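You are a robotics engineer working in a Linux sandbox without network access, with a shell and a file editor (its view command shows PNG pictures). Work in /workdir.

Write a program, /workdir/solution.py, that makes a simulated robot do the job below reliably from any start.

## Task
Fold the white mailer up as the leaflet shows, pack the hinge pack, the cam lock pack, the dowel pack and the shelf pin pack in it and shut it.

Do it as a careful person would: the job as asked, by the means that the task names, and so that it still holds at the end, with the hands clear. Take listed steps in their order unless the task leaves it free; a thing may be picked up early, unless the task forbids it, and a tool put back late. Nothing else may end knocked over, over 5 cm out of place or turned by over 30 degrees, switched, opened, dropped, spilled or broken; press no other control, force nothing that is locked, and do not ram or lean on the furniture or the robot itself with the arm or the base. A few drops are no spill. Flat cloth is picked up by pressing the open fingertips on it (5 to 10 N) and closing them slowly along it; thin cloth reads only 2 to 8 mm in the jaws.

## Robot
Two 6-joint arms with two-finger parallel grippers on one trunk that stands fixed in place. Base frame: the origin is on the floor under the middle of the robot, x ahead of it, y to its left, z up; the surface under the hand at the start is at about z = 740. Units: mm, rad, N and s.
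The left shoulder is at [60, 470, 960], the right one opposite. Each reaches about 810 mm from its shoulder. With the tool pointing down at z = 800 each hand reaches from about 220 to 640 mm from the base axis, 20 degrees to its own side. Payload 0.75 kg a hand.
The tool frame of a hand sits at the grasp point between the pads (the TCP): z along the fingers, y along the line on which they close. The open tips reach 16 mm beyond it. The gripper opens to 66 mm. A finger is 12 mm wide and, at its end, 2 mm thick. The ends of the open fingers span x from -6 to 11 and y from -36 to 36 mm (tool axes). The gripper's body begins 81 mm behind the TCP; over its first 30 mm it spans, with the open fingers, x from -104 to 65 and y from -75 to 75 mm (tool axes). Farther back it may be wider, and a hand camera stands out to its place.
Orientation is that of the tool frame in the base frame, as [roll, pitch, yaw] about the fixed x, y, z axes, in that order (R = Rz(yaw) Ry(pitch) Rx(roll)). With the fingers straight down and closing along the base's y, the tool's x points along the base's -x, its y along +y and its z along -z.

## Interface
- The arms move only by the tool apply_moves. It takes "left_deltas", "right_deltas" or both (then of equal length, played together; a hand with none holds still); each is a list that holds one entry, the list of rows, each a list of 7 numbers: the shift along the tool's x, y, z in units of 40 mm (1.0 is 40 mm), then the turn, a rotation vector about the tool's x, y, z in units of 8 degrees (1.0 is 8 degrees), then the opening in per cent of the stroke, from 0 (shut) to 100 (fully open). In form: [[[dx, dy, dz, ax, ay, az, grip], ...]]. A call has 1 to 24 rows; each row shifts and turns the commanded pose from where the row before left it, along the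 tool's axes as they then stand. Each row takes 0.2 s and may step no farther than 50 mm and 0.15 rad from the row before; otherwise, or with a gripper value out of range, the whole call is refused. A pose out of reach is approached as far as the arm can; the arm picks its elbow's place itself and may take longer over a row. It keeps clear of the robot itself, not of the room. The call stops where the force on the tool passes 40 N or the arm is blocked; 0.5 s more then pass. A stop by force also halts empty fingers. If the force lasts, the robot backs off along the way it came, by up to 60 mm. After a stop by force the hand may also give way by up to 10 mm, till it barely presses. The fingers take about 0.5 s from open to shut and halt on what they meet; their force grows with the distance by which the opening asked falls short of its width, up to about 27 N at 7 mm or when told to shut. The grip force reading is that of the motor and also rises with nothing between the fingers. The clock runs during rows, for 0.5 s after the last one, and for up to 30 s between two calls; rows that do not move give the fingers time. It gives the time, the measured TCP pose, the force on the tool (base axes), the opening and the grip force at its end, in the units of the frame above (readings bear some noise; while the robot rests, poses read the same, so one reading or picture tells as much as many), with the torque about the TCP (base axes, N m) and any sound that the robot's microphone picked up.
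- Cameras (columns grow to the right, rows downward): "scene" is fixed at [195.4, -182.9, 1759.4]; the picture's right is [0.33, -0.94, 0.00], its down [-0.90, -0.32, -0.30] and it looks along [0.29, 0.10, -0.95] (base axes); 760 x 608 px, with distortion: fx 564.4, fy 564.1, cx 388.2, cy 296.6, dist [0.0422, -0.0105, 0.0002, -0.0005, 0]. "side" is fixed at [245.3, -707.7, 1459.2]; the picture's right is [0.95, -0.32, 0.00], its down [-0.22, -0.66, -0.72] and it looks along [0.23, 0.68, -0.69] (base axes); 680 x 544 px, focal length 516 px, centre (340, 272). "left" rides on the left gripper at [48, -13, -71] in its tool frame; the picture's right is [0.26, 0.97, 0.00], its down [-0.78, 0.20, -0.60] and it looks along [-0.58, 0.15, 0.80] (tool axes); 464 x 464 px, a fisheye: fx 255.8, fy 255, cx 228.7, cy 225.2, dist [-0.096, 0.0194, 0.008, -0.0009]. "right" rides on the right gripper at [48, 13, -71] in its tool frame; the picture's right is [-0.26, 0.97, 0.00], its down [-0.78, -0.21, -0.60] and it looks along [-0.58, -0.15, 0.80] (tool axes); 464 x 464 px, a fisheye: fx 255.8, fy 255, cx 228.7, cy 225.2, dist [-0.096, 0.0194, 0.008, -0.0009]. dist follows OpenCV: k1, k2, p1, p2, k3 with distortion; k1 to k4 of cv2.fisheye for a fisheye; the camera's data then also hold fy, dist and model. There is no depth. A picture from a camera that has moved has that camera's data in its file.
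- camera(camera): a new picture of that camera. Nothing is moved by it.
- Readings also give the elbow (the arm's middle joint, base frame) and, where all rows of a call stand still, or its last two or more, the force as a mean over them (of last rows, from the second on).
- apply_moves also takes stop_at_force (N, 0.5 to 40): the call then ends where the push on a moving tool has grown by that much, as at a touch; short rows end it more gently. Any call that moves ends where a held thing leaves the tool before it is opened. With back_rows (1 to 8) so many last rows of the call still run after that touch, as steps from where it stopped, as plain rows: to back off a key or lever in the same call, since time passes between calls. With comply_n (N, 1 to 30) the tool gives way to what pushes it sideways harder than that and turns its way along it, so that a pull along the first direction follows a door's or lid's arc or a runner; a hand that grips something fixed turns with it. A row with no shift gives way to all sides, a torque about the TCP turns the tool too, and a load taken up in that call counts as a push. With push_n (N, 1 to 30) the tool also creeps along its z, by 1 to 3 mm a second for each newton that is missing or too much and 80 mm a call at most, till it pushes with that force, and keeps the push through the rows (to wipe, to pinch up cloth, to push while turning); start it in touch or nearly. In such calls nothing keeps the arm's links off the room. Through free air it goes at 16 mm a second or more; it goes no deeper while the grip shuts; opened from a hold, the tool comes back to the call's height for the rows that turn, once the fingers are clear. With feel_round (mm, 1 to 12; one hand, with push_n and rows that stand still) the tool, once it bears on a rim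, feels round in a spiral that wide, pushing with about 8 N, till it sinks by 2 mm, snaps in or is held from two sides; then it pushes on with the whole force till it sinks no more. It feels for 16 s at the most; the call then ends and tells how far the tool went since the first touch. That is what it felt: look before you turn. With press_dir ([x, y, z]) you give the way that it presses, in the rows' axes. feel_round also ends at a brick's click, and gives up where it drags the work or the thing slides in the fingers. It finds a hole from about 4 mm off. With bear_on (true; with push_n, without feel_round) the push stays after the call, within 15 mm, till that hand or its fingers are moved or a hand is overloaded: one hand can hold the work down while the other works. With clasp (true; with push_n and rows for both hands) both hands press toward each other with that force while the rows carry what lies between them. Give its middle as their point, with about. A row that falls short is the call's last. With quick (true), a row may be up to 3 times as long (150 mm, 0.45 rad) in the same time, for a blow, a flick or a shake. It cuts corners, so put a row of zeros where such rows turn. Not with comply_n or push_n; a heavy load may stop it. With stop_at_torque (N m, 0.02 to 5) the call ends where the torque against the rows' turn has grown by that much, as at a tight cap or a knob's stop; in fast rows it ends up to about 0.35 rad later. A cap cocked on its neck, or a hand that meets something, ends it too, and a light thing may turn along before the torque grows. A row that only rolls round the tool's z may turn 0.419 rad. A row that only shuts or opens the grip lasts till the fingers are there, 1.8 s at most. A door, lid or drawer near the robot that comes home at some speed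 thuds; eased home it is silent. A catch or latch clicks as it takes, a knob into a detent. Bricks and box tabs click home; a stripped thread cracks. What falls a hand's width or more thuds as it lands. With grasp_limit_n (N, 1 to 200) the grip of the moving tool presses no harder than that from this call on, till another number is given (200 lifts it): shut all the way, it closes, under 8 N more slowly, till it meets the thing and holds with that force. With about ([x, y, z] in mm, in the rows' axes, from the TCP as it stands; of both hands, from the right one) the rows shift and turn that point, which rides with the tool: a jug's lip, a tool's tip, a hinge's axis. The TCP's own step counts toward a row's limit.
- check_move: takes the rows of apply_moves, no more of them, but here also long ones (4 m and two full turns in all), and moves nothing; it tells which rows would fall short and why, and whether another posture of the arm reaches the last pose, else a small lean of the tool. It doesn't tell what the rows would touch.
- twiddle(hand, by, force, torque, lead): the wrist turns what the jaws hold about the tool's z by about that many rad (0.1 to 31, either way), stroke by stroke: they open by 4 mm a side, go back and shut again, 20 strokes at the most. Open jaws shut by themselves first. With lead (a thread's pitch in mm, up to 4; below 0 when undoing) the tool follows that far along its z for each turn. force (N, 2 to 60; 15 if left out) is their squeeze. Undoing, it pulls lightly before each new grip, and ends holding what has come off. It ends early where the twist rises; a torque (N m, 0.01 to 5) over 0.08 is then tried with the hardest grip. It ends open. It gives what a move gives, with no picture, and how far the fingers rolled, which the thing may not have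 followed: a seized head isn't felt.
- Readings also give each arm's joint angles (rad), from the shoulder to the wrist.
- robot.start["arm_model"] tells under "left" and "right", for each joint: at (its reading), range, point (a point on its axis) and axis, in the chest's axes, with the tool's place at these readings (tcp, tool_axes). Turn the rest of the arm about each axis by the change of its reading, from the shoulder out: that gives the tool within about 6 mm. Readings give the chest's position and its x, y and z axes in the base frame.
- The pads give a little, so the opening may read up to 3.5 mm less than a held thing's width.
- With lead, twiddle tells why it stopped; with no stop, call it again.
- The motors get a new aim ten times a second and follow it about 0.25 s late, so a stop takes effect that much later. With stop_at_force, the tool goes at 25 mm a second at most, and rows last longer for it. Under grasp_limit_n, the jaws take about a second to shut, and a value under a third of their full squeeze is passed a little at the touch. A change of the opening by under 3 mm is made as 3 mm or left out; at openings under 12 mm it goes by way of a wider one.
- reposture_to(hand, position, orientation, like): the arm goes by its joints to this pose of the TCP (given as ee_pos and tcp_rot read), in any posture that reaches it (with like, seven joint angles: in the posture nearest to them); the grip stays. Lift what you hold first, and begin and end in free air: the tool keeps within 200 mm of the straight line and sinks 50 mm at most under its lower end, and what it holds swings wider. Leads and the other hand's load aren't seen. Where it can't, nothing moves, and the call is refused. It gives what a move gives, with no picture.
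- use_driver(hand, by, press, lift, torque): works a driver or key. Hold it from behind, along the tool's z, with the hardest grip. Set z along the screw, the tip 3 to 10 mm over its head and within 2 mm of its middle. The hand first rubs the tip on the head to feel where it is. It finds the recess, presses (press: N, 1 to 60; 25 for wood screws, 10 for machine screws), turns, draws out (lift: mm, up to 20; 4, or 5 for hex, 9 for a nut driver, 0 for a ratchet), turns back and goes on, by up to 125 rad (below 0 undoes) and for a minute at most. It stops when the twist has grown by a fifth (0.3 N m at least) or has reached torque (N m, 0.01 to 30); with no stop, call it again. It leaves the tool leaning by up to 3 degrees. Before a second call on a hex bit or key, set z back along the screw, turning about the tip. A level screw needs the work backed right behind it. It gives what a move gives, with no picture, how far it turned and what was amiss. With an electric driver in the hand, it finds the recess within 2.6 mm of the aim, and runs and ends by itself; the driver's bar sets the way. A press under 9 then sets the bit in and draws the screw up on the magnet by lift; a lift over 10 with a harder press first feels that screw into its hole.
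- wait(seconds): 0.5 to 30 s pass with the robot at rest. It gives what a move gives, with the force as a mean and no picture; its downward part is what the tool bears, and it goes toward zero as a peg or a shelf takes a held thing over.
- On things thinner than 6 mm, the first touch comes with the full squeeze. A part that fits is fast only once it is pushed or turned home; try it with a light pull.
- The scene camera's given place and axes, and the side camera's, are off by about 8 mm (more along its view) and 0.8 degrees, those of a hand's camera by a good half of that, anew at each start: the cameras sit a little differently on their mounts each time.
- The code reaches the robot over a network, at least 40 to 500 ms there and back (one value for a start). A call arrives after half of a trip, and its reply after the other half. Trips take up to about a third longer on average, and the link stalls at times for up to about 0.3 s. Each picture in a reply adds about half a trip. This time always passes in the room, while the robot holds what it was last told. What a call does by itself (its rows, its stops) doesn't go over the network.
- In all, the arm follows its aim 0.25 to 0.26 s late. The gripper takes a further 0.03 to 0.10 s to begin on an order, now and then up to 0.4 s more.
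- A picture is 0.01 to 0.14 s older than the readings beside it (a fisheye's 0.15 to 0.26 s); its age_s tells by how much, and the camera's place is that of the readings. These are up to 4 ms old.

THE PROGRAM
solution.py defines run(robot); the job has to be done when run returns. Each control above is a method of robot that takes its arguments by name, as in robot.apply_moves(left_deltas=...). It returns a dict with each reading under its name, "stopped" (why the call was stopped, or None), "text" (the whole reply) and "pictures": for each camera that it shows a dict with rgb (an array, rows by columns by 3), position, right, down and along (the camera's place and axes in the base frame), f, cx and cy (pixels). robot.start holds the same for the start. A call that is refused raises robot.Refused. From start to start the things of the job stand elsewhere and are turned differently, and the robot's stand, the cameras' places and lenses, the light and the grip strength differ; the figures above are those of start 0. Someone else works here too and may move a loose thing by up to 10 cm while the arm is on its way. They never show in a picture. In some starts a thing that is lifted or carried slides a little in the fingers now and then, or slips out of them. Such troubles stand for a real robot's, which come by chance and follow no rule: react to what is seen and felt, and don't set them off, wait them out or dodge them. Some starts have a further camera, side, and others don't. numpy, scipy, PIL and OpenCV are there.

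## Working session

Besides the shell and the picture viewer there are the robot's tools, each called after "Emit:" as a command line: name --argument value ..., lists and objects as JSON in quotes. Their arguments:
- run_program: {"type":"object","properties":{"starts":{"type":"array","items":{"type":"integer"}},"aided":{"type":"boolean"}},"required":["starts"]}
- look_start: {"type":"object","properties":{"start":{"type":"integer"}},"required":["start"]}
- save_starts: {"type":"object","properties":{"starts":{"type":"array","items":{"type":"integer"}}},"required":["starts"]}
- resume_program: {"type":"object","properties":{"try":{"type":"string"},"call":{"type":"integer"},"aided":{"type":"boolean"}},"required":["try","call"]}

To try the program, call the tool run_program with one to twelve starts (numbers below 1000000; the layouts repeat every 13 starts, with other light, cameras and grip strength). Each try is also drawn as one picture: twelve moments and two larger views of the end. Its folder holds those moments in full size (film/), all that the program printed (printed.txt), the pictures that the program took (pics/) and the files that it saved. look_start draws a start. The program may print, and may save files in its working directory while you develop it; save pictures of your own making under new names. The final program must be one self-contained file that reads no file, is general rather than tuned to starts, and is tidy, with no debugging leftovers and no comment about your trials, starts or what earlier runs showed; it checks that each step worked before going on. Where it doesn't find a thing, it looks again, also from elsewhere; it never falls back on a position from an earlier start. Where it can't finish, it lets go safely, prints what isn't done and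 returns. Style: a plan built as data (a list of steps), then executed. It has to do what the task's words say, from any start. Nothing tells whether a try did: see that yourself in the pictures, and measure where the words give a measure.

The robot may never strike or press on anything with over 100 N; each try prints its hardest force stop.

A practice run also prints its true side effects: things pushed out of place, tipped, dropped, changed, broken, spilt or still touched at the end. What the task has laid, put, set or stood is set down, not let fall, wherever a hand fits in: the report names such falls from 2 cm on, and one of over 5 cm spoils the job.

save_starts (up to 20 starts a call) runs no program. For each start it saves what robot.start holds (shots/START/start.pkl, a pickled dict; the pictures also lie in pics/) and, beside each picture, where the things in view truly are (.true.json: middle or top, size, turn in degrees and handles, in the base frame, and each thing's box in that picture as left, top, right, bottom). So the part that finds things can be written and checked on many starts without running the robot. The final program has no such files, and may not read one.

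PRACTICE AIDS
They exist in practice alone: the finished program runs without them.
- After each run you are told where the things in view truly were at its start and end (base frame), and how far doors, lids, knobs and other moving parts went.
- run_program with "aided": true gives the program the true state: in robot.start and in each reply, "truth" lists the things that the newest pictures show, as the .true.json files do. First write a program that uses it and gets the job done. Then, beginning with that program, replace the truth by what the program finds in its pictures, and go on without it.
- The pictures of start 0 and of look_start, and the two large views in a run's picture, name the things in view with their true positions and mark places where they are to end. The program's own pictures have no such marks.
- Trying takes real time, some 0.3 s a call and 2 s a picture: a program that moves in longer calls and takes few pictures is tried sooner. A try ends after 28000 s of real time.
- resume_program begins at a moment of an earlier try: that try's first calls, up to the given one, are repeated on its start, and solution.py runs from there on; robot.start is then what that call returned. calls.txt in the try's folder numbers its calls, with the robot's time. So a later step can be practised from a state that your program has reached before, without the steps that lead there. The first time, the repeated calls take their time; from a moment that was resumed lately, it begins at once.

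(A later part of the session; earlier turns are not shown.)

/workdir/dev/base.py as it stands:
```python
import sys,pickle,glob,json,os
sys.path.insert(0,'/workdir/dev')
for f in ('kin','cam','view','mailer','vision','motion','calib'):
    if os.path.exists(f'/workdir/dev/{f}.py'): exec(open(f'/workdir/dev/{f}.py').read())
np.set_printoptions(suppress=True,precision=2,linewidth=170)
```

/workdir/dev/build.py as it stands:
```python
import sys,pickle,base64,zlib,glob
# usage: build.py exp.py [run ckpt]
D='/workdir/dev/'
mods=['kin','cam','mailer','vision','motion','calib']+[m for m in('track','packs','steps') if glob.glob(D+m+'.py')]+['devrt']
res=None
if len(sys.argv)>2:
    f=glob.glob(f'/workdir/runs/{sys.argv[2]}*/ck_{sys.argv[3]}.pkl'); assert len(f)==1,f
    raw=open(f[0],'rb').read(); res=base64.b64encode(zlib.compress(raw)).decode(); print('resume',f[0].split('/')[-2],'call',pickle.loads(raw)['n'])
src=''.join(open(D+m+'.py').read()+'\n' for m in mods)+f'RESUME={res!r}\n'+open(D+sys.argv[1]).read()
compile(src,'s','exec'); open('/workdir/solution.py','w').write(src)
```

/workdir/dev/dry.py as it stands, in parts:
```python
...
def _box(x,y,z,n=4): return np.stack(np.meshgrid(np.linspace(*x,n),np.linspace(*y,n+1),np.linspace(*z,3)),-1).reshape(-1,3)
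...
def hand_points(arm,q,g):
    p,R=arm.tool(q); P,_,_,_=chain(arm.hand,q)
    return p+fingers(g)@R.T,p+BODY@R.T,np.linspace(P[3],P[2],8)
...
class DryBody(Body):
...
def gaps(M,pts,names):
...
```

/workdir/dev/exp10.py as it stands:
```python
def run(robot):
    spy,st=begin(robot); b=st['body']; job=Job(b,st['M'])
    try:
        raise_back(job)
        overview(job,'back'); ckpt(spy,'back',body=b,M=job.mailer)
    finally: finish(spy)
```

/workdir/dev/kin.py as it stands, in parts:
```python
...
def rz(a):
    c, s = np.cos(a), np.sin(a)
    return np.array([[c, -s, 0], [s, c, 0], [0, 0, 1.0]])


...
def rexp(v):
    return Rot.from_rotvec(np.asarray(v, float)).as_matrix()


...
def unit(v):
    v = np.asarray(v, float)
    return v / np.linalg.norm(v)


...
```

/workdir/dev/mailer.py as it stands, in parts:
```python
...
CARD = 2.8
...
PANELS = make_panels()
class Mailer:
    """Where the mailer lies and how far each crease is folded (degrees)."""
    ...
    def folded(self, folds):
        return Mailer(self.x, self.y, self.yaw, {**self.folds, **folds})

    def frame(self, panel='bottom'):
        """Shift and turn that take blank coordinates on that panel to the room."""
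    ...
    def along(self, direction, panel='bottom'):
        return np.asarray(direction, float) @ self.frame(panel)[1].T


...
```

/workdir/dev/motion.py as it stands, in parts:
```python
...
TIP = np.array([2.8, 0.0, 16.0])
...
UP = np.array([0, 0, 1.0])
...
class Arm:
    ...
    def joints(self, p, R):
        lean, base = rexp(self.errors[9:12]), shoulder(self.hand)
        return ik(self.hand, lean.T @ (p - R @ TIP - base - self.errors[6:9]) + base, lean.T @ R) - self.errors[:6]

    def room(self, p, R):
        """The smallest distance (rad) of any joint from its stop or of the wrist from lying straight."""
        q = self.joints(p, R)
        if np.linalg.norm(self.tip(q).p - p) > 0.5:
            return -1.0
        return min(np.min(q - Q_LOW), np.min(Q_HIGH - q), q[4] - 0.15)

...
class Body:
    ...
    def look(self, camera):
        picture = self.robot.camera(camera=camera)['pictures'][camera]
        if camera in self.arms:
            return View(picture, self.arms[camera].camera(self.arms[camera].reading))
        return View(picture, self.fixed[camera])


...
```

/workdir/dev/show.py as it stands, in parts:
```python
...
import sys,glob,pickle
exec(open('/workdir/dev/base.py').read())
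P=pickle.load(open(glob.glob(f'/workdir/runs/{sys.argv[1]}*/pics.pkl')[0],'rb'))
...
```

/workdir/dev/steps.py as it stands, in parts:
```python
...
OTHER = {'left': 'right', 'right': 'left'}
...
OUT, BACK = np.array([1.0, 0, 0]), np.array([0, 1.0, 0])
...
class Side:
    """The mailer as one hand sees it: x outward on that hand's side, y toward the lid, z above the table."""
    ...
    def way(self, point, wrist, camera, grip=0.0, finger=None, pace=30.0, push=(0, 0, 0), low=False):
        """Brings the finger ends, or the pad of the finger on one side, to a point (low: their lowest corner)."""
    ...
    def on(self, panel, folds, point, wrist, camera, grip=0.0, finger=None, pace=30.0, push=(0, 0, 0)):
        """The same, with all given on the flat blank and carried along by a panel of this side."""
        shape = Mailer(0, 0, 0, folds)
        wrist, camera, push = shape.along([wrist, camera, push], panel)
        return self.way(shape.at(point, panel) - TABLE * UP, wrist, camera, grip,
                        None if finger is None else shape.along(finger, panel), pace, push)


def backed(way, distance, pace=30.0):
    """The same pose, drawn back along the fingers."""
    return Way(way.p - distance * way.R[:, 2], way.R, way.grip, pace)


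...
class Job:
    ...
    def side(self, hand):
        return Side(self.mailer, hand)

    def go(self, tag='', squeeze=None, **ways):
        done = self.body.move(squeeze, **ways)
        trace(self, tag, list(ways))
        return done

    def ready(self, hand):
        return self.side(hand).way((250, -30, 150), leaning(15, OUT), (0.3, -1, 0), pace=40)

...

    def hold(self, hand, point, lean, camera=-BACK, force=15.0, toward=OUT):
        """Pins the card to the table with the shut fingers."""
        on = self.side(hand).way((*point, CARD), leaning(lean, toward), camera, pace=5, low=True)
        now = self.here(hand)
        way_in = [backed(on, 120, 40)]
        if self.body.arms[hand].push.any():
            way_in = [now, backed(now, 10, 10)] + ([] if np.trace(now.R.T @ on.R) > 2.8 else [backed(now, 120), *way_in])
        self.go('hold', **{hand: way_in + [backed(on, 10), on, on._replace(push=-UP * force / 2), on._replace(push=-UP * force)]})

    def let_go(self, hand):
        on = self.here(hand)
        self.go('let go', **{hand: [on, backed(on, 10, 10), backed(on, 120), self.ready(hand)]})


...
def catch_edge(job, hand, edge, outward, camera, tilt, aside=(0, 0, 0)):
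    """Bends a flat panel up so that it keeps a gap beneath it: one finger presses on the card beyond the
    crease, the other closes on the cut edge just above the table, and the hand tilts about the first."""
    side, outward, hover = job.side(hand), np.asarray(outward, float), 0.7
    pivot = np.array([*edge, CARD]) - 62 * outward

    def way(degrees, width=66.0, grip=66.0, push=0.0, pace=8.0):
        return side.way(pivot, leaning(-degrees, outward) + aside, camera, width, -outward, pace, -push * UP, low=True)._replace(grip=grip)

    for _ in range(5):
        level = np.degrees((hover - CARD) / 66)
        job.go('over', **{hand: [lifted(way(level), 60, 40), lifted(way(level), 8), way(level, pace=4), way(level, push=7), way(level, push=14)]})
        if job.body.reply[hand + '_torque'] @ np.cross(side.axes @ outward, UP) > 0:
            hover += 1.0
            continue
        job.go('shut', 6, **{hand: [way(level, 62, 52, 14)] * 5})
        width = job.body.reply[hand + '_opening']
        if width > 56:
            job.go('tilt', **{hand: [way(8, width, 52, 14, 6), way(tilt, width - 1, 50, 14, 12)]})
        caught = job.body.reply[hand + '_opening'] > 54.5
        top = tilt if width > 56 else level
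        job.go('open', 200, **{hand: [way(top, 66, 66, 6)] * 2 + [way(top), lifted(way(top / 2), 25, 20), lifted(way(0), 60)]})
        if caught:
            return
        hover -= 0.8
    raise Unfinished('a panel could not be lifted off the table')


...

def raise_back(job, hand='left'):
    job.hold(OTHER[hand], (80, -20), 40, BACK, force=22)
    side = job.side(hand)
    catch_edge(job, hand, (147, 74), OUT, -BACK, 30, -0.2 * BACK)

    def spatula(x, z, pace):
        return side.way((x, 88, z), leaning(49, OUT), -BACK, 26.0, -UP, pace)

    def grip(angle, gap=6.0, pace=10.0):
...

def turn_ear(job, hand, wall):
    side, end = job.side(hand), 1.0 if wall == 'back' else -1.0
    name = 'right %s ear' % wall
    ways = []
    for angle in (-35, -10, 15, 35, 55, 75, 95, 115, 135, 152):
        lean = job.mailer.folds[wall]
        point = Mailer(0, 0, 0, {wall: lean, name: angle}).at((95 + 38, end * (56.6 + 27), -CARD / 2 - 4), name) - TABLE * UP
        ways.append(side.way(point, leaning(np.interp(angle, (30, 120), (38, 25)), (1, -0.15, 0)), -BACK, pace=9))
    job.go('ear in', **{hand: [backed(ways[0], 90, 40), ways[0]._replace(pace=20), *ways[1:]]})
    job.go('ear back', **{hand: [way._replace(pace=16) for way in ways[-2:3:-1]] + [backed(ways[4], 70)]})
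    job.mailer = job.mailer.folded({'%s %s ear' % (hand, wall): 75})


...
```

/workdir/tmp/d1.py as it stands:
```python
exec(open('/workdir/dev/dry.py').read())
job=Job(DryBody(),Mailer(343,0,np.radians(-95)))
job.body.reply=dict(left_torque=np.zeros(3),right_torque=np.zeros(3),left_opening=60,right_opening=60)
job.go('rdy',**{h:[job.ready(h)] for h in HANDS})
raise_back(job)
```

```bash
cd /workdir/dev; cat > ../tmp/o2.py <<'E'
exec(open('/workdir/dev/dry.py').read())
from scipy.optimize import minimize
def dense(g,s,skip):
    out=[]
    for z in np.arange(16-skip,-81,-3.):
        x0=np.interp(-z,(-16,53,81),(-2.3,-26,-28)); x1=np.interp(-z,(-16,39,52,81),(8,20,27,28)); y0=np.interp(-z,(-16,0,55),(0,0,7)); y1=np.interp(-z,(-16,39,81),(2,25,35))
        out+=[(x,s*(g/2+y),z) for x in np.linspace(x0,x1,5) for y in (y0,y1)]
    return np.array(out)
B2=np.vstack([_box((-30,30),(-77,77),(-105,-81),14),_box((-104,-55),(-23,23),(-130,-82),6),_box((30,65),(-28,28),(-100,-60),6),_box((-30,30),(-30,30),(-200,-105))])
b=DryBody(); hand='right'; a=b.arms[hand]
def pose(th,x,cam,g):
    psi,eps,lag,xt=np.radians(x[0]),np.radians(x[1]),np.radians(x[2]),x[3]
    w=np.array([np.cos(eps)*np.cos(psi),np.cos(eps)*np.sin(psi),np.sin(eps)]); n=unit(UP-w*w[2]); n=rexp(-lag*w)@n
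    return side.on('back',{'back':th},(xt,117,-1.4),w,cam*np.cross(w,n),g,-n)
for cam in (1,-1):
  for g in (40,):
    M=Mailer(336,0,-np.pi/2); side=Side(M,hand); x=np.array([30,18,0,82.])
    for th in (16,30,45,60,80,100,120,135,145):
        Mt=M.folded({'back':th,'right back ear':15})
        def parts(x):
            w=pose(th,x,cam,g); p=w.p-w.R@TIP; n=Mt.along(UP,'back'); s=np.sign(w.R[:,1]@n)
            up=p+dense(g,s,0)@w.R.T; lo=p+dense(g,-s,12)@w.R.T; bo=p+B2@w.R.T
            names=['back','lid','right wing','right back ear']
            return dict(up=min(gaps(Mt,up,names).values()),lo=gaps(Mt,lo,['right back ear'])['right back ear'],body=min(gaps(Mt,bo,names).values()),tab=min(bo[:,2].min(),up[:,2].min())-743,room=40*a.room(w.p,w.R))
        x0=x.copy()
        def cost(x):
            d=parts(x); return sum(max(0,15-v)**2 for v in d.values())+0.01*x[1]**2+0.01*x[2]**2+0.3*(x[3]-80)**2+0.005*np.sum((x-x0)**2)
        x=minimize(cost,x,method='Nelder-Mead',options=dict(maxfev=250,initial_simplex=np.vstack([x,x+np.diag([6,6,8,3])]))).x
        w=pose(th,x,cam,g); print(cam,g,th,x.round(),{k:round(v) for k,v in parts(x).items()},a.joints(w.p,w.R).round(1))
E
time python3 ../tmp/o2.py
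```

```text
1 40 16 [ 50.  52. -13.  74.] {'up': 21, 'lo': 12, 'body': 37, 'tab': 27, 'room': 13} [ 0.6  0.9  1.2  0.6  1.1 -0.8]
1 40 30 [ 70.  45. -10.  76.] {'up': 24, 'lo': 13, 'body': 26, 'tab': 36, 'room': 14} [ 0.7  0.9  1.1  0.4  1.2 -0.9]
1 40 45 [87. 39. -3. 79.] {'up': 28, 'lo': 14, 'body': 15, 'tab': 44, 'room': 15} [ 0.8  0.8  1.1  0.1  1.2 -0.8]
1 40 60 [91. 39. -0. 80.] {'up': 28, 'lo': 15, 'body': 15, 'tab': 43, 'room': 20} [ 0.9  0.7  1.4 -0.2  1.  -0.6]
1 40 80 [92. 39. -0. 80.] {'up': 28, 'lo': 15, 'body': 15, 'tab': 37, 'room': 24} [ 1.1  0.6  1.6 -0.7  0.8 -0.1]
1 40 100 [92. 39. -1. 80.] {'up': 28, 'lo': 15, 'body': 15, 'tab': 26, 'room': 22} [ 1.2  0.7  1.8 -1.3  0.9  0.6]
1 40 120 [88. 29. -0. 80.] {'up': 32, 'lo': 14, 'body': 4, 'tab': 15, 'room': 20} [ 1.3  0.7  1.9 -1.5  1.   1. ]
1 40 135 [99. -6.  2. 86.] {'up': 32, 'lo': 16, 'body': 0, 'tab': 15, 'room': 21} [ 1.2  0.7  1.7 -0.9  0.9  0.4]
1 40 145 [ 93. -14.   4.  88.] {'up': 18, 'lo': 15, 'body': 1, 'tab': 6, 'room': 22} [ 1.3  0.7  1.8 -1.1  0.8  0.6]
-1 40 16 [ 55.  54. -10.  73.] {'up': 20, 'lo': 12, 'body': 42, 'tab': 26, 'room': 13} [0.7 0.9 1.2 0.5 1.1 2.4]
-1 40 30 [ 77.  48. -12.  77.] {'up': 23, 'lo': 13, 'body': 30, 'tab': 34, 'room': 14} [0.7 0.9 1.1 0.3 1.2 2.2]
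-1 40 45 [91. 39. -3. 79.] {'up': 28, 'lo': 14, 'body': 15, 'tab': 44, 'room': 15} [0.8 0.8 1.1 0.1 1.3 2.3]
-1 40 60 [94. 39. -1. 80.] {'up': 28, 'lo': 15, 'body': 15, 'tab': 43, 'room': 20} [ 0.9  0.7  1.4 -0.2  1.   2.5]
-1 40 80 [118.  41.  -8.  80.] {'up': 24, 'lo': 20, 'body': 15, 'tab': 40, 'room': 15} [ 1.1  0.8  1.4 -0.7  1.2  2.7]
-1 40 100 [99. 39. -0. 80.] {'up': 28, 'lo': 16, 'body': 15, 'tab': 26, 'room': 15} [ 1.2  0.7  1.7 -1.2  1.  -2.7]
-1 40 120 [83. 29. -0. 80.] {'up': 32, 'lo': 13, 'body': 4, 'tab': 14, 'room': 21} [ 1.3  0.7  1.9 -1.6  0.9 -2. ]
-1 40 135 [103.  -2.   2.  82.] {'up': 36, 'lo': 17, 'body': 2, 'tab': 12, 'room': 14} [ 1.3  0.7  1.6 -0.9  1.1 -2.7]
-1 40 145 [88. -2.  1. 79.] {'up': 36, 'lo': 15, 'body': 2, 'tab': 1, 'room': 21} [ 1.3  0.7  1.9 -1.4  0.9 -2.2]
real	0m17.151s
user	0m17.327s
sys	0m0.024s
```

```bash
cd /workdir/dev; python3 - <<'E'
s=open('../tmp/o2.py').read()
i=s.index('for cam in (1,-1):')
s=s[:i]+'''
for cam in (1,-1):
  for g in (44,):
    M=Mailer(336,0,-np.pi/2); side=Side(M,hand); x=np.array([30,15,0,88.])
    for th in (16,30,45,60,80,100,120,135,145):
        M0=M.folded({'back':th,'right back ear':15})
        def parts(x):
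            w=pose(th,x,cam,g); p=w.p-w.R@TIP; n=M0.along(UP,'back'); s=np.sign(w.R[:,1]@n)
            up=p+dense(g,s,0)@w.R.T; lo=p+dense(g,-s,9)@w.R.T; bo=p+B2@w.R.T
            P,R=M0.frame('back'); l=(lo-P)@R; r=np.hypot(l[:,0]-87.5,l[:,2])+87.5
            inw=(l[:,0]>87.5)&(l[:,1]>np.interp(r,(87.5,97,108,122,137,137.1),(117,119,125,141,166,400)))
            wing=max(0,np.degrees(np.arctan2(l[inw,2]+1.4,l[inw,0]-87.5)).max()) if inw.any() else 0
            lid=max(0,(l[l[:,0]<=87.5,2]+1.4).max()) if (l[:,0]<=87.5).any() else 0
            Mt=M0.folded({'right wing':wing}); names=['back','lid','right wing','right back ear']
            return dict(up=min(gaps(Mt,up,names).values()),lo=6+gaps(Mt,lo,['right back ear'])['right back ear'],body=min(gaps(Mt,bo,names).values()),tab=min(bo[:,2].min(),up[:,2].min())-743,room=40*a.room(w.p,w.R),wing=14-wing/3,lid=14-3*lid)
        x0=x.copy()
        def cost(x):
            d=parts(x); return sum(max(0,14-v)**2 for v in d.values())+0.003*x[2]**2+0.1*(x[3]-84)**2+0.005*np.sum((x-x0)**2)+max(0,x[0]-45)**2
        x=minimize(cost,x,method='Nelder-Mead',options=dict(maxfev=300,initial_simplex=np.vstack([x,x+np.diag([6,6,8,3])]))).x
        w=pose(th,x,cam,g); print(cam,g,th,x.round(),{k:round(v) for k,v in parts(x).items()},a.joints(w.p,w.R).round(1))
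'''
open('../tmp/o2.py','w').write(s)
E
time python3 ../tmp/o2.py
```

```text
1 44 16 [21. 27. 27. 98.] {'up': 30, 'lo': 7, 'body': 33, 'tab': 13, 'room': 13, 'wing': 11, 'lid': 14} [ 0.4  0.9  1.5  1.3  1.  -0.5]
1 44 30 [31. 16. 32. 96.] {'up': 31, 'lo': 8, 'body': 21, 'tab': 24, 'room': 12, 'wing': 13, 'lid': 14} [ 0.4  0.9  1.4  1.2  1.2 -0.6]
1 44 45 [35.  5. 35. 94.] {'up': 27, 'lo': 9, 'body': 13, 'tab': 34, 'room': 14, 'wing': 13, 'lid': 14} [ 0.4  0.9  1.4  1.2  1.2 -0.8]
1 44 60 [ 37. -10.  -8.  92.] {'up': 30, 'lo': 12, 'body': 14, 'tab': 32, 'room': 14, 'wing': 14, 'lid': 14} [ 0.4  0.9  1.4  1.2  1.3 -1.7]
1 44 80 [ 44. -27. -14.  88.] {'up': 14, 'lo': 13, 'body': 14, 'tab': 46, 'room': 14, 'wing': 14, 'lid': 14} [ 0.5  0.9  1.4  1.   1.4 -1.9]
1 44 100 [ 42. -29. -20.  83.] {'up': 14, 'lo': 13, 'body': 14, 'tab': 50, 'room': 21, 'wing': 14, 'lid': 14} [ 0.6  0.7  1.7  1.   1.1 -2.3]
1 44 120 [ 43. -29. -21.  83.] {'up': 14, 'lo': 14, 'body': 14, 'tab': 32, 'room': 16, 'wing': 14, 'lid': 14} [ 0.6  0.5  1.9  1.2  0.7 -2.7]
1 44 135 [ 41. -25. -22.  83.] {'up': 18, 'lo': 13, 'body': 14, 'tab': 12, 'room': 13, 'wing': 14, 'lid': 14} [0.7 0.5 2.1 1.9 0.5 2.7]
1 44 145 [ 37. -30.  -2.  95.] {'up': 12, 'lo': 14, 'body': 25, 'tab': 6, 'room': 12, 'wing': 14, 'lid': 14} [0.8 0.5 2.2 2.1 0.5 2.8]
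-1 44 16 [17. 27. 22. 96.] {'up': 32, 'lo': 7, 'body': 16, 'tab': 13, 'room': 15, 'wing': 10, 'lid': 14} [0.4 0.9 1.6 1.4 1.  2.5]
-1 44 30 [15. 19. 27. 95.] {'up': 32, 'lo': 7, 'body': 16, 'tab': 14, 'room': 16, 'wing': 13, 'lid': 14} [0.4 0.8 1.7 1.6 1.  2.2]
-1 44 45 [14. 17. 29. 94.] {'up': 32, 'lo': 7, 'body': 16, 'tab': 17, 'room': 19, 'wing': 13, 'lid': 14} [0.5 0.8 1.9 1.8 1.  1.8]
-1 44 60 [13. 13. 30. 93.] {'up': 32, 'lo': 7, 'body': 14, 'tab': 19, 'room': 20, 'wing': 14, 'lid': 14} [0.5 0.7 1.9 2.  1.  1.5]
-1 44 80 [14.  7. 39. 95.] {'up': 28, 'lo': 7, 'body': 13, 'tab': 14, 'room': 20, 'wing': 14, 'lid': 14} [0.5 0.7 2.  2.  1.1 1.2]
-1 44 100 [ 28. -34.   2.  96.] {'up': 13, 'lo': 13, 'body': 13, 'tab': 14, 'room': 17, 'wing': 14, 'lid': 14} [0.5 0.8 1.6 1.1 1.3 0.9]
-1 44 120 [ 24. -40.  -8.  86.] {'up': 13, 'lo': 13, 'body': 14, 'tab': 16, 'room': 20, 'wing': 14, 'lid': 14} [0.5 0.7 1.7 1.1 1.1 0.5]
-1 44 135 [ 24. -40.  -8.  86.] {'up': 13, 'lo': 13, 'body': 14, 'tab': 19, 'room': 24, 'wing': 14, 'lid': 14} [0.6 0.6 1.9 1.3 0.8 0.2]
-1 44 145 [ 20. -52.  -5.  91.] {'up': 13, 'lo': 14, 'body': 32, 'tab': 14, 'room': 24, 'wing': 14, 'lid': 14} [0.6 0.6 1.8 1.  0.8 0.3]
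real	0m21.555s
user	0m21.681s
sys	0m0.052s
```

```bash
cd /workdir/dev; python3 - <<'E'
s=open('steps.py').read()
i=s.index("def raise_back("); j=s.index("def turn_ear(")
s=s[:i]+'''def behind_back(side, angle, heading, slant, lag, x, grip, gap=0.0, pace=10.0):
    """A finger end behind the back wall's top corner; the wrist's heading, slant and roll are told in the wall's axes."""
    heading, slant = np.radians([heading, slant])
    wrist = np.array([np.cos(slant) * np.cos(heading), np.cos(slant) * np.sin(heading), np.sin(slant)])
    across = rexp(-np.radians(lag) * wrist) @ unit(UP - wrist * wrist[2])
    return side.on('back', {'back': angle}, (x, 115, -CARD / 2 - gap), wrist, np.cross(across, wrist), grip, -across, pace)


def raise_back(job, hand='right'):
    side = job.side(hand)
    catch_edge(job, hand, (111, 112), BACK, OUT, 48)
    look(job, 'side')
    job.hold(OTHER[hand], (55, -35), 45, BACK, force=22, toward=(1, -0.3, 0))

    def fork(angle, gap=0.0, pace=10.0):
        shape = (np.interp(angle, (16, 30, 45, 60, 90), row) for row in ((25, 27, 30, 32, 32), (27, 18, 10, 4, -5), (22, 27, 30, 25, 15), (90, 89, 88, 86, 86)))
        return behind_back(side, angle, *shape, 50.0, gap, pace)

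    def stick(angle, gap=0.0, pace=10.0):
        shape = (np.interp(angle, (40, 60, 90, 120, 145), row) for row in ((45, 45, 40, 30, 25), (-3, -20, -40, -45, -55), (0, 0, 0, 0, 0), (80, 78, 75, 75, 75)))
        return behind_back(side, angle, *shape, 0.0, gap, pace)

    first = fork(16, 9)
    job.go('fork in', **{hand: [job.ready(hand)._replace(R=first.R), backed(first, 110), backed(first, 50), first._replace(pace=10)]})
    look(job, 'side')
    for part in ((16, 30, 45), (60, 75, 90)):
        job.go('fork up', **{hand: [fork(a) for a in part]})
        look(job, 'side')
    job.go('fork ease', **{hand: [fork(a, pace=16) for a in (75, 60, 45)] + [fork(40, 8), backed(fork(40, 8), 90, 20)]})
    look(job, 'side')
    job.go('behind', **{hand: [backed(stick(40, 8), 80), stick(40, 8, 15)]})
    for part in ((45, 60, 75, 90), (105, 120), (133,), (145,)):
        job.go('back over', **{hand: [stick(a) for a in part]})
        look(job, 'side')
    job.go('back ease', **{hand: [stick(a, pace=18) for a in (120, 90, 70)] + [stick(65, 8), backed(stick(65, 8), 90, 20)]})
    job.go('away', **{hand: [job.ready(hand)]})
    job.let_go(OTHER[hand])
    job.mailer = job.mailer.folded({'back': 70})


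'''+s[j:]
open('steps.py','w').write(s)
E
python3 ../tmp/d1.py
```

```text
rdy          l+r rows   7 room 0.82(j2) step 0.11 table 212 plat  94 hands 390 body - fingers -
over         r rows  16 room 0.41(j1) step 0.12 table  77 plat  94 hands 224 body - fingers -
shut         r rows   5 room 0.42(j1) step 0.01 table  77 plat 144 hands 245 body - fingers -
tilt         r rows  38 room 0.43(j1) step 0.05 table  34 plat  26 hands 223 body - fingers -
open         r rows  20 room 0.54(j1) step 0.12 table  36 plat  28 hands 213 body - fingers -
hold         l rows  31 room 0.45(j4) step 0.13 table  15 plat   3 hands 118 body - fingers -
fork in      r rows  35 room 0.35(j1) step 0.15 table  14 plat  64 hands 140 body - fingers -
fork up      r rows  13 room 0.37(j1) step 0.04 table  23 plat 143 hands 178 body - fingers -
fork up      r rows  33 room 0.46(j1) step 0.04 table  26 plat 107 hands 156 body - fingers -
fork ease    r rows  28 room 0.42(j1) step 0.06 table  26 plat 110 hands 156 body - fingers -
behind       r rows  13 room 0.10(j1) step 0.14 table  -4 plat 137 hands 193 body - fingers -
back over    r rows  21 room 0.12(j1) step 0.03 table   1 plat 135 hands 163 body - fingers -
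back over    r rows  16 room 0.27(j1) step 0.03 table  18 plat 145 hands 147 body - fingers -
back over    r rows   7 room 0.49(j1) step 0.02 table  37 plat 130 hands 140 body - fingers -
back over    r rows   6 room 0.54(j1) step 0.02 table  46 plat 117 hands 135 body - fingers -
back ease    r rows  29 room 0.13(j1) step 0.06 table   7 plat 121 hands 136 body - fingers -
away         r rows  16 room 0.22(j1) step 0.13 table  52 plat  94 hands 265 body - fingers -
let go       l rows  29 room 0.45(j4) step 0.13 table  15 plat   3 hands 296 body - fingers -
```

```bash
cd /workdir/dev; cat >> dry.py <<'E'
from scipy.optimize import minimize
def dense(g,s,skip):
    out=[]
    for z in np.arange(16-skip,-81,-3.):
        x0=np.interp(-z,(-16,53,81),(-2.3,-26,-28)); x1=np.interp(-z,(-16,39,52,81),(8,20,27,28)); y0=np.interp(-z,(-16,0,55),(0,0,7)); y1=np.interp(-z,(-16,39,81),(2,25,35))
        out+=[(x,s*(g/2+y),z) for x in np.linspace(x0,x1,5) for y in (y0,y1)]
    return np.array(out)
B2=np.vstack([_box((-30,30),(-77,77),(-105,-81),14),_box((-104,-55),(-23,23),(-130,-82),6),_box((30,65),(-28,28),(-100,-60),6),_box((-30,30),(-30,30),(-200,-105))])
def clear(arm,w,M,names=None,skip=12):
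    names=names or [n for n in PANELS if M.frame(n)[1][2,2]<0.999 or abs(M.frame(n)[0][2]-741.4)>0.5]
    p=w.p-w.R@TIP; F=p+np.vstack([dense(w.grip,1,skip),dense(w.grip,-1,skip)])@w.R.T; B=p+B2@w.R.T; q=arm.joints(w.p,w.R); A=hand_points(arm,q,0)[2]
    f,b=gaps(M,F,names),gaps(M,B,names); kf,kb=min(f,key=f.get),min(b,key=b.get); al=np.vstack([F,B])
    return dict(fing=f[kf],body=b[kb],tab=min(B[:,2].min()-743,A[:,2].min()-785),room=40*arm.room(w.p,w.R),
                plat=min(np.max([al[:,0]-180,al[:,2]-840],0).min(),np.max([A[:,0]-180,A[:,2]-840],0).min()-45)),kf+'/'+kb+' q%s'%q.round(1)
def tune(arm,cases,x,steps,want=None,keep=0.005,extra=None,skip=12):
    """cases: list of (label, mailer, x -> way)"""
    want={**dict(fing=8,body=18,tab=16,room=14,plat=18),**(want or {})}; x=np.array(x,float)
    for label,M,fn in cases:
        x0=x.copy()
        def cost(x):
            d=clear(arm,fn(x),M,skip=skip)[0]; return sum(max(0,want[k]-v)**2 for k,v in d.items())+keep*np.sum(((x-x0)*6/np.array(steps))**2)+(extra(x) if extra else 0)
        x=minimize(cost,x,method='Nelder-Mead',options=dict(maxfev=160,initial_simplex=np.vstack([x,x+np.diag(steps)]))).x
        d,s=clear(arm,fn(x),M,skip=skip); print(label,x.round(),{k:round(v) for k,v in d.items()},s)
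E
cat > ../tmp/o3.py <<'E'
exec(open('/workdir/dev/dry.py').read())
b=DryBody(); hand='right'; a=b.arms[hand]; M=Mailer(336,0,-np.pi/2); side=Side(M,hand)
for lag in (-90,0,90,180):
    print('lag',lag)
    tune(a,[(th,M.folded({'back':th,'right back ear':15}),lambda x,th=th:behind_back(side,th,*x,84,0.0)) for th in (42,60,90,120,145)],(35,-10,lag),(6,6,10),want=dict(fing=3),extra=lambda x:max(0,x[1]+5)**2)
E
time python3 ../tmp/o3.py
```

```text
lag -90
42 [  37.    6. -119.] {'fing': -1, 'body': 5, 'tab': 10, 'room': 10, 'plat': 148} right wing/right wing q[ 0.4  1.   1.3  1.2  1.2 -0.2]
60 [  27.   -0. -110.] {'fing': -1, 'body': 11, 'tab': 11, 'room': 14, 'plat': 151} right wing/right wing q[ 0.4  0.9  1.6  1.4  1.1 -0.6]
90 [  21.   -7. -102.] {'fing': -1, 'body': 17, 'tab': 16, 'room': 18, 'plat': 137} right wing/right wing q[ 0.5  0.8  1.8  1.7  1.1 -1.1]
120 [  20.   -8. -105.] {'fing': -1, 'body': 18, 'tab': 16, 'room': 21, 'plat': 105} right back ear/right wing q[ 0.6  0.7  2.1  2.   1.  -2. ]
145 [ 20. -42. -90.] {'fing': 2, 'body': 25, 'tab': 41, 'room': 24, 'plat': 107} right wing/right wing q[ 0.6  0.6  1.9  1.3  0.8 -1.4]
lag 0
42 [43.  3. -2.] {'fing': -1, 'body': 3, 'tab': 15, 'room': 8, 'plat': 155} right wing/right wing q[0.4 1.  1.2 1.1 1.4 1.9]
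60 [43.  3. -2.] {'fing': -1, 'body': 3, 'tab': 31, 'room': 16, 'plat': 153} right wing/right wing q[0.5 0.8 1.5 1.1 1.1 1.6]
90 [43.  3. -2.] {'fing': -1, 'body': 3, 'tab': 45, 'room': 18, 'plat': 129} right wing/right wing q[0.6 0.6 1.9 1.5 0.6 0.9]
120 [41.  4. -2.] {'fing': -1, 'body': 3, 'tab': 23, 'room': 14, 'plat': 58} right wing/right wing q[ 0.8  0.5  2.2  2.7  0.6 -0.5]
145 [ 36. -39.   0.] {'fing': 2, 'body': 27, 'tab': 50, 'room': 14, 'plat': 89} right wing/right wing q[0.7 0.5 2.  1.3 0.5 0.4]
lag 90
42 [43.  1. 86.] {'fing': -1, 'body': 2, 'tab': 13, 'room': 7, 'plat': 147} right wing/right wing q[ 0.4  1.1  1.1  1.1  1.4 -2.8]
60 [ 26.  -4. 143.] {'fing': -1, 'body': 16, 'tab': 15, 'room': 13, 'plat': 149} right wing/right wing q[ 0.4  0.9  1.5  1.4  1.2 -2.5]
90 [ 30. -19. 180.] {'fing': 0, 'body': 17, 'tab': 35, 'room': 17, 'plat': 149} right wing/right wing q[ 0.5  0.8  1.6  1.3  1.1 -2.1]
120 [ 30. -41. 180.] {'fing': 3, 'body': 33, 'tab': 51, 'room': 20, 'plat': 142} right wing/right wing q[ 0.6  0.7  1.6  1.   1.1 -2.3]
145 [ 31. -43. 181.] {'fing': 3, 'body': 34, 'tab': 50, 'room': 14, 'plat': 83} right wing/right wing q[ 0.7  0.6  1.9  1.2  0.6 -2.7]
lag 180
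42 [ 30.   6. 174.] {'fing': -1, 'body': 13, 'tab': 9, 'room': 11, 'plat': 143} right wing/right wing q[ 0.4  1.   1.4  1.3  1.2 -1.5]
60 [ 29.  -5. 192.] {'fing': 1, 'body': 14, 'tab': 16, 'room': 12, 'plat': 147} right back ear/right wing q[ 0.4  0.9  1.5  1.4  1.2 -1.5]
90 [ 21.  -8. 184.] {'fing': 2, 'body': 18, 'tab': 22, 'room': 18, 'plat': 139} right wing/right wing q[ 0.5  0.8  1.8  1.6  1.1 -2.4]
120 [ 21.  -6. 166.] {'fing': -1, 'body': 18, 'tab': 16, 'room': 14, 'plat': 85} right wing/right wing q[0.6 0.7 2.1 2.1 1.  2.7]
145 [ 31. -18. 180.] {'fing': 0, 'body': 17, 'tab': 19, 'room': 23, 'plat': 48} right wing/right wing q[0.7 0.6 2.2 2.4 0.7 2.5]
real	0m24.137s
user	0m24.263s
sys	0m0.052s
```

```bash
cd /workdir/dev; sed -i 's/for cam in (1,-1):/for cam in (-1,):/; s/for g in (44,):/for g in (54,66):/; s/x=np.array(\[30,15,0,88.\])/x=np.array([25,25,22,88.])/; s/0.1\*(x\[3\]-84)\*\*2/0.6*(x[3]-86)**2+0.05*(x[0]-28)**2+0.02*(x[1]-np.interp(th,(16,60,100,145),(25,0,-25,-45)))**2/' ../tmp/o2.py; python3 ../tmp/o2.py
```

```text
-1 54 16 [15. 24. 19. 93.] {'up': 42, 'lo': 7, 'body': 14, 'tab': 13, 'room': 15, 'wing': 9, 'lid': 14} [0.5 0.9 1.6 1.5 1.  2.4]
-1 54 30 [13. 18. 22. 91.] {'up': 43, 'lo': 7, 'body': 13, 'tab': 13, 'room': 16, 'wing': 10, 'lid': 14} [0.5 0.8 1.7 1.7 1.  2.1]
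-1 54 45 [12. 13. 25. 89.] {'up': 43, 'lo': 7, 'body': 12, 'tab': 14, 'room': 18, 'wing': 12, 'lid': 14} [0.5 0.8 1.8 1.8 1.1 1.7]
-1 54 60 [10. 10. 27. 88.] {'up': 42, 'lo': 7, 'body': 13, 'tab': 15, 'room': 18, 'wing': 13, 'lid': 14} [0.5 0.8 1.9 2.  1.1 1.4]
-1 54 80 [11.  1. 43. 90.] {'up': 27, 'lo': 6, 'body': 13, 'tab': 16, 'room': 18, 'wing': 14, 'lid': 14} [0.5 0.8 2.  1.9 1.2 1.3]
-1 54 100 [16. -6. 50. 93.] {'up': 12, 'lo': 7, 'body': 11, 'tab': 12, 'room': 21, 'wing': 14, 'lid': 14} [0.5 0.7 2.  1.9 1.1 1.1]
-1 54 120 [ 40. -31.  41.  87.] {'up': -1, 'lo': 11, 'body': 17, 'tab': 62, 'room': 24, 'wing': 14, 'lid': 14} [0.7 0.5 1.9 1.2 0.7 1.6]
-1 54 135 [ 39. -31.  42.  87.] {'up': -1, 'lo': 11, 'body': 18, 'tab': 43, 'room': 14, 'wing': 14, 'lid': 14} [0.7 0.5 2.1 1.5 0.5 1.1]
-1 54 145 [ 36. -28.  37.  87.] {'up': 0, 'lo': 10, 'body': 12, 'tab': 18, 'room': 14, 'wing': 14, 'lid': 14} [0.8 0.5 2.2 2.2 0.5 0.3]
-1 66 16 [14. 22. 21. 93.] {'up': 53, 'lo': 7, 'body': 14, 'tab': 13, 'room': 14, 'wing': 10, 'lid': 14} [0.4 0.9 1.6 1.5 1.  2.4]
-1 66 30 [12. 15. 24. 90.] {'up': 53, 'lo': 7, 'body': 12, 'tab': 14, 'room': 16, 'wing': 11, 'lid': 14} [0.4 0.8 1.7 1.7 1.1 2.1]
-1 66 45 [11.  9. 29. 89.] {'up': 52, 'lo': 7, 'body': 13, 'tab': 14, 'room': 17, 'wing': 13, 'lid': 14} [0.5 0.8 1.8 1.8 1.1 1.8]
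-1 66 60 [11.  9. 29. 89.] {'up': 52, 'lo': 7, 'body': 13, 'tab': 21, 'room': 19, 'wing': 13, 'lid': 14} [0.5 0.7 1.9 2.  1.1 1.4]
-1 66 80 [13.  6. 36. 91.] {'up': 47, 'lo': 7, 'body': 12, 'tab': 13, 'room': 21, 'wing': 14, 'lid': 14} [0.5 0.7 2.1 2.  1.1 1.1]
-1 66 100 [ 13. -11.  51.  90.] {'up': 13, 'lo': 7, 'body': 12, 'tab': 13, 'room': 20, 'wing': 14, 'lid': 14} [0.5 0.7 2.  1.8 1.2 1.2]
-1 66 120 [ 39. -34.  25.  91.] {'up': 9, 'lo': 11, 'body': 8, 'tab': 54, 'room': 26, 'wing': 14, 'lid': 14} [0.6 0.5 1.9 1.1 0.8 1.3]
-1 66 135 [ 41. -36.  20.  91.] {'up': 8, 'lo': 12, 'body': 8, 'tab': 33, 'room': 15, 'wing': 14, 'lid': 14} [0.7 0.5 2.1 1.3 0.5 0.9]
-1 66 145 [ 36. -34.  25.  91.] {'up': 8, 'lo': 11, 'body': 8, 'tab': 14, 'room': 13, 'wing': 14, 'lid': 14} [0.8 0.5 2.2 1.9 0.5 0.3]
```

```bash
cd /workdir/dev; python3 - <<'E'
s=open('steps.py').read()
s=s.replace("(x, 115, -CARD / 2 - gap), wrist, np.cross(across, wrist)","(x, 117, -CARD / 2 - gap), wrist, np.cross(wrist, across)")
s=s.replace("(16, 30, 45, 60, 90), row) for row in ((25, 27, 30, 32, 32), (27, 18, 10, 4, -5), (22, 27, 30, 25, 15), (90, 89, 88, 86, 86)))\n        return behind_back(side, angle, *shape, 50.0, gap, pace)",
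 "(16, 30, 45, 60, 105), row) for row in ((22, 25, 27, 28, 28), (27, 17, 8, 0, -10), (25, 30, 32, 25, 15), (92, 90, 89, 88, 87)))\n        return behind_back(side, angle, *shape, 56.0, gap, pace)")
s=s.replace("(40, 60, 90, 120, 145), row) for row in ((45, 45, 40, 30, 25), (-3, -20, -40, -45, -55), (0, 0, 0, 0, 0), (80, 78, 75, 75, 75)))","(50, 70, 90, 120, 145), row) for row in ((28, 28, 27, 24, 22), (2, -12, -26, -40, -47), (20, 30, 45, 70, 80), (86, 84, 82, 80, 80)))")
s=s.replace("toward=(1, -0.3, 0))","toward=OUT)").replace("(55, -35), 45, BACK","(55, -35), 42, BACK")
s=s.replace("((16, 30, 45), (60, 75, 90))","((16, 30, 45), (60, 75, 90, 105))").replace("(75, 60, 45)] + [fork(40, 8), backed(fork(40, 8), 90, 20)]","(85, 70, 55)] + [fork(50, 8), backed(fork(50, 8), 90, 20)]")
s=s.replace("backed(stick(40, 8), 80), stick(40, 8, 15)","backed(stick(50, 8), 80), stick(50, 8, 15)").replace("((45, 60, 75, 90), (105, 120)","((55, 70, 90), (105, 120)")
open('steps.py','w').write(s)
E
python3 ../tmp/d1.py; python3 build.py exp10.py 014 slid
```

```text
rdy          l+r rows   7 room 0.82(j2) step 0.11 table 212 plat  94 hands 390 body - fingers -
over         r rows  16 room 0.41(j1) step 0.12 table  77 plat  94 hands 224 body - fingers -
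shut         r rows   5 room 0.42(j1) step 0.01 table  77 plat 144 hands 245 body - fingers -
tilt         r rows  38 room 0.43(j1) step 0.05 table  34 plat  26 hands 223 body - fingers -
open         r rows  20 room 0.54(j1) step 0.12 table  36 plat  28 hands 213 body - fingers -
hold         l rows  31 room 0.42(j5) step 0.13 table  25 plat  31 hands 101 body - fingers -
fork in      r rows  27 room 0.35(j1) step 0.13 table  14 plat  72 hands 119 body - fingers -
fork up      r rows  14 room 0.38(j1) step 0.04 table  23 plat 143 hands 162 body - fingers -
fork up      r rows  44 room 0.44(j1) step 0.04 table  35 plat  88 hands 149 body - fingers -
fork ease    r rows  33 room 0.43(j1) step 0.06 table  31 plat  90 hands 149 body - fingers -
behind       r rows   8 room 0.32(j1) step 0.09 table   4 plat 147 hands 189 body - fingers -
back over    r rows  10 room 0.33(j1) step 0.03 table   7 plat 148 hands 168 body - fingers -
back over    r rows   7 room 0.40(j1) step 0.03 table  32 plat 140 hands 151 body - fingers -
back over    r rows   5 room 0.51(j1) step 0.03 table  49 plat 122 hands 145 body - fingers -
back over    r rows   5 room 0.58(j1) step 0.03 table  51 plat 100 hands 139 body - fingers -
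back ease    r rows  20 room 0.33(j1) step 0.06 table  12 plat 108 hands 141 body - fingers -
away         r rows  12 room 0.48(j1) step 0.15 table  60 plat  94 hands 261 body - fingers -
let go       l rows  29 room 0.42(j5) step 0.13 table  25 plat  31 hands 292 body - fingers -
resume 014_start0 call 41
```

```bash
cd /workdir/dev; sed -i 's/(2, -12, -26, -40, -47), (20, 30, 45, 70, 80)/(9, -6, -26, -40, -47), (15, 25, 45, 70, 80)/' steps.py; python3 ../tmp/d1.py | sed -n 11,12p; python3 build.py exp10.py 014 slid
```

```text
behind       r rows   9 room 0.40(j1) step 0.10 table  16 plat 142 hands 189 body - fingers -
back over    r rows  13 room 0.38(j1) step 0.03 table  19 plat 138 hands 168 body - fingers -
resume 014_start0 call 41
```

Emit:
resume_program --try "014_start0" --call 41 --aided true

```text
start 0: the program crashed; ended at 131 s after 17 calls; force stops 0; side effects: none; picture: runs/022_start0/film.png
truly, at the start (base frame, mm): white mailer middle [339.0, -84.0, 741.0], turned -121.0 degrees; hinge pack middle [683.0, 164.0, 751.0], turned 13.0 degrees; white mailer inside top [342.0, -86.0, 743.0], turned -121.0 degrees; cam lock pack middle [479.0, 331.0, 749.0], turned 121.0 degrees; dowel pack middle [385.0, -405.0, 749.0], turned -13.0 degrees; shelf pin pack middle [567.0, -364.0, 748.0], turned 8.0 degrees; white mailer left front ear middle [329.0, 62.0, 741.0], turned to -0.0 degrees (shut 90.0, open 0.0); white mailer left outer wall middle [406.0, 25.0, 741.0], turned to -0.0 degrees (shut 90.0, open 0.0); white mailer left wall top middle [423.0, 53.0, 741.0], turned to 0.0 degrees (shut 90.0, open 0.0); white mailer left inner wall middle [440.0, 81.0, 741.0], turned to 0.0 degrees (shut 90.0, open 0.0);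 white mailer front wall middle [266.0, -39.0, 741.0], turned to 0.0 degrees (shut 90.0, open 0.0); white mailer right back ear middle [348.0, -231.0, 741.0], turned to 0.0 degrees (shut 90.0, open 0.0); white mailer left back ear middle [474.0, -26.0, 741.0], turned to 0.0 degrees (shut 90.0, open 0.0); white mailer right outer wall middle [272.0, -193.0, 741.0], turned to -0.0 degrees (shut 90.0, open 0.0); white mailer right lid wing middle [428.0, -266.0, 741.0], turned to 0.0 degrees (shut 90.0, open 0.0); white mailer back wall middle [412.0, -129.0, 741.0], turned to -0.0 degrees (shut 90.0, open 0.0)
truly, at the end (base frame, mm): white mailer middle [343.0, -2.0, 742.0], turned -96.0 degrees; hinge pack middle [683.0, 164.0, 751.0], turned 13.0 degrees; white mailer inside top [347.0, -3.0, 743.0], turned -96.0 degrees; cam lock pack middle [479.0, 331.0, 749.0], turned 121.0 degrees; dowel pack middle [385.0, -405.0, 749.0], turned -13.0 degrees; shelf pin pack middle [567.0, -364.0, 748.0], turned 8.0 degrees; white mailer right back ear middle [414.0, -130.0, 742.0], turned to 1.0 degrees (shut 90.0, open 0.0); white mailer right lid wing middle [502.0, -129.0, 742.0], turned to 0.4 degrees (shut 90.0, open 0.0); white mailer right outer wall middle [329.0, -129.0, 742.0], turned to 0.0 degrees (shut 90.0, open 0.0); white mailer right wall top middle [326.0, -162.0, 742.0], turned to 0.5 degrees (shut 90.0, open 0.0); white mailer back wall middle [429.0, -12.0, 742.0], turned to 0.0 degrees (shut 90.0, open 0.0); white mailer right inner wall middle [322.0, -194.0, 742.0], turned to -0.0 degrees (shut 90.0, open 0.0); white mailer lid middle [512.0, -21.0, 742.0], turned to -0.0 degrees (shut 90.0, open 0.0); white mailer left inner wall middle [364.0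, 190.0, 742.0], turned to 0.1 degrees (shut 90.0, open 0.0); white mailer right front ear middle [246.0, -112.0, 742.0], turned to 0.1 degrees (shut 90.0, open 0.0); white mailer left wall top middle [360.0, 158.0, 742.0], turned to 0.1 degrees (shut 90.0, open 0.0)
truly, parts that move: white mailer left front ear turns from 90 (shut) to 0 (open) degrees: -0 at the start, -0 to 0.1 on the way, 0.1 at the end; white mailer left outer wall turns from 90 (shut) to 0 (open) degrees: -0 at the start, -0 to -0 on the way, -0 at the end; white mailer left wall top turns from 90 (shut) to 0 (open) degrees: 0 at the start, 0 to 0.2 on the way, 0.1 at the end; white mailer left inner wall turns from 90 (shut) to 0 (open) degrees: 0 at the start, 0 to 0.1 on the way, 0.1 at the end; white mailer front wall turns from 90 (shut) to 0 (open) degrees: 0 at the start, 0 to 0.2 on the way, 0.2 at the end; white mailer right back ear turns from 90 (shut) to 0 (open) degrees: 0 at the start, 0 to 1.1 on the way, 1 at the end; white mailer left back ear turns from 90 (shut) to 0 (open) degrees: 0 at the start, 0 to 0.1 on the way, 0.1 at the end; white mailer right outer wall turns from 90 (shut) to 0 (open) degrees: -0 at the start, -0 to 0.2 on the way, 0 at the end
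42 over | r [111.4  82.9   0.4] e[ 0.4 -0.1 -1.4] F[-0.4  1.5 15.7] o66  M[343.0, -1.0, 742.0] -95.0 t0 
43 shut | r [111.1  82.3   1.4] e[ 0.1  1.3 -0.4] F[-3.6  4.  16.1] o63  M[343.0, -1.0, 742.0] -95.0 t0 rbe=1
45 tilt | r [112.3  67.   20.2] e[ 1.3 -3.7 -7. ] F[-6.   4.5  9.3] o48  M[344.0, -1.0, 741.0] -95.0 t0 
46 open | r [111.   85.6  63.4] e[0.  2.6 0.6] F[ 5.  -4.4  0.4] o66  M[344.0, -1.0, 742.0] -95.0 t0 
47 over | r [111.3  83.9   0.6] e[ 0.3  1.  -0.7] F[ 1.6 -1.8 17.5] o66  M[344.0, -1.0, 742.0] -95.0 t0 
48 over | r [110.3  84.    1.1] e[-0.7  1.  -0.8] F[-2.   3.6 17.1] o66  M[343.0, -1.0, 742.0] -95.0 t0 
49 shut | r [111.5  81.8   0.4] e[ 0.5  0.8 -1.5] F[-2.4  4.1 15. ] o61  M[343.0, -1.0, 742.0] -95.0 t0 
51 tilt | r [110.8  67.6  21.2] e[-0.2 -2.4 -5.3] F[-5.   3.8 12.2] o49  M[344.0, -1.0, 742.0] -96.0 t0 
52 open | r [110.6  85.5  63.4] e[-0.4  2.5  0.6] F[ 4.6 -3.8 -0.5] o66  M[343.0, -1.0, 742.0] -96.0 t0 
53 over | r [111.5  83.7   0.1] e[ 0.5  0.8 -1.3] F[ 1.7 -1.8 17.8] o66  M[343.0, -1.0, 742.0] -96.0 t0 
54 over | r [110.5  83.    0.6] e[-0.5  0.  -1.4] F[-1.6  4.2 17.5] o66  M[343.0, -1.0, 742.0] -96.0 t0 
55 shut | r [110.3  80.7   0.9] e[-0.7 -0.3 -1.1] F[ 0.5  1.  14.6] o60  M[343.0, -1.0, 742.0] -96.0 t0 
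57 tilt | r [109.9  66.7  21.6] e[-1.1 -3.1 -4.6] F[-6.7  4.3  9.7] o49  M[343.0, -1.0, 742.0] -96.0 t0 rbe=1
58 open | r [111.5  85.7  62.4] e[ 0.5  2.7 -0.4] F[ 3.8 -4.   0.4] o66  M[343.0, -2.0, 742.0] -96.0 t0 rbe=1
Traceback (most recent call last):
  File "solution.py", line 987, in run
    raise_back(job)
    ~~~~~~~~~~^^^^^
  File "solution.py", line 827, in raise_back
    catch_edge(job, hand, (111, 112), BACK, OUT, 48)
    ~~~~~~~~~~^^^^^^^^^^^^^^^^^^^^^^^^^^^^^^^^^^^^^^
  File "solution.py", line 788, in catch_edge
    raise Unfinished('a panel could not be lifted off the table')
<run_path>.Unfinished: a panel could not be lifted off the table
```

```bash
cd /workdir/dev; cat > ../tmp/t6.py <<'E'
exec(open('/workdir/dev/base.py').read())
from collections import defaultdict
D=defaultdict(list)
for f in glob.glob('/workdir/shots/*/**/*.true.json',recursive=True):
    T=json.load(open(f))['things']; m=[t for t in T if t['name']=='white mailer']
    if not m: continue
    m=m[0]; R=rz(np.radians(m['yaw']))
    for t in T:
        if 'pivot' in t:
            n=t['name'][13:]; s=-1 if 'left' in n else 1; n=n.replace('left ','').replace('right ','')
            for k in('centre','pivot'): D[n,k].append((R.T@(np.array(t[k])-m['centre']))[:2]*[s,1])
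            if 'handles' in t: D[n,'h'].append((R.T@(np.array(t['handles'][0])-m['centre']))[:2]*[s,1])
for k in sorted(D): print(k,len(D[k]),np.mean(D[k],0))
for n in('right back ear','right wing','flap'):
    c=np.array(PANELS[n][3],np.float32); m=cv2.moments(c); print(n,m['m10']/m['m00'],m['m01']/m['m00'],c.mean(0))
E
python3 ../tmp/t6.py
```

```text
('back ear', 'centre') 80 [119.93  84.5 ]
('back ear', 'h') 80 [139.46  80.6 ]
('back ear', 'pivot') 80 [94.96 86.59]
('back wall', 'centre') 32 [ 0.28 85.98]
('back wall', 'pivot') 32 [ 0.1  56.48]
('front ear', 'centre') 68 [119.88 -84.78]
('front ear', 'h') 68 [139.37 -80.61]
('front ear', 'pivot') 68 [ 94.8 -86.8]
('front wall', 'centre') 32 [ -0.33 -85.62]
('front wall', 'pivot') 32 [ -0.15 -56.47]
('inner wall', 'centre') 80 [193.16   0.13]
('inner wall', 'h') 80 [214.3    0.14]
('inner wall', 'pivot') 80 [164.14   0.11]
('lid', 'centre') 16 [  0.15 170.02]
('lid', 'pivot') 16 [  0.38 115.24]
('lid wing', 'centre') 28 [108.91 170.97]
('lid wing', 'h') 28 [129.02 182.68]
('lid wing', 'pivot') 28 [ 87.14 168.52]
('outer wall', 'centre') 92 [128.11  -0.06]
('outer wall', 'pivot') 92 [98.41 -0.13]
('tuck flap', 'centre') 8 [ -0.44 250.63]
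('tuck flap', 'h') 8 [ -0.33 269.12]
('tuck flap', 'pivot') 8 [ -0.01 224.92]
('wall top', 'centre') 84 [160.92   0.12]
('wall top', 'pivot') 84 [157.11   0.13]
right back ear 119.4844141069397 83.98842840890622 [125.    83.67]
right wing 108.59818248393861 170.5430633689513 [110.86 155.36]
flap 0.0 250.67316416646503 [  0.  259.6]
```

```bash
cd /workdir/dev; python3 - <<'E'
s=open('steps.py').read()
s=s.replace("job.go('shut', 6, **{hand: [way(level, 62, 52, 14)] * 5})","job.go('shut', 10, **{hand: [way(level, 62, 52, 14)] + [way(level, 56, 52, 14)] * 5})")
s=s.replace("""            job.go('tilt', **{hand: [way(8, width, 52, 14, 6), way(tilt, width - 1, 50, 14, 12)]})""","""            job.go('tilt', **{hand: [way(5, width, 52, 14, 4)]})
            look(job, hand)
            job.go('tilt', **{hand: [way(15, width, 52, 14, 6)]})
            job.go('tilt', **{hand: [way(tilt, width - 1, 50, 14, 12)]})""")
open('steps.py','w').write(s)
E
python3 build.py exp10.py 014 slid
```

```text
resume 014_start0 call 41
```

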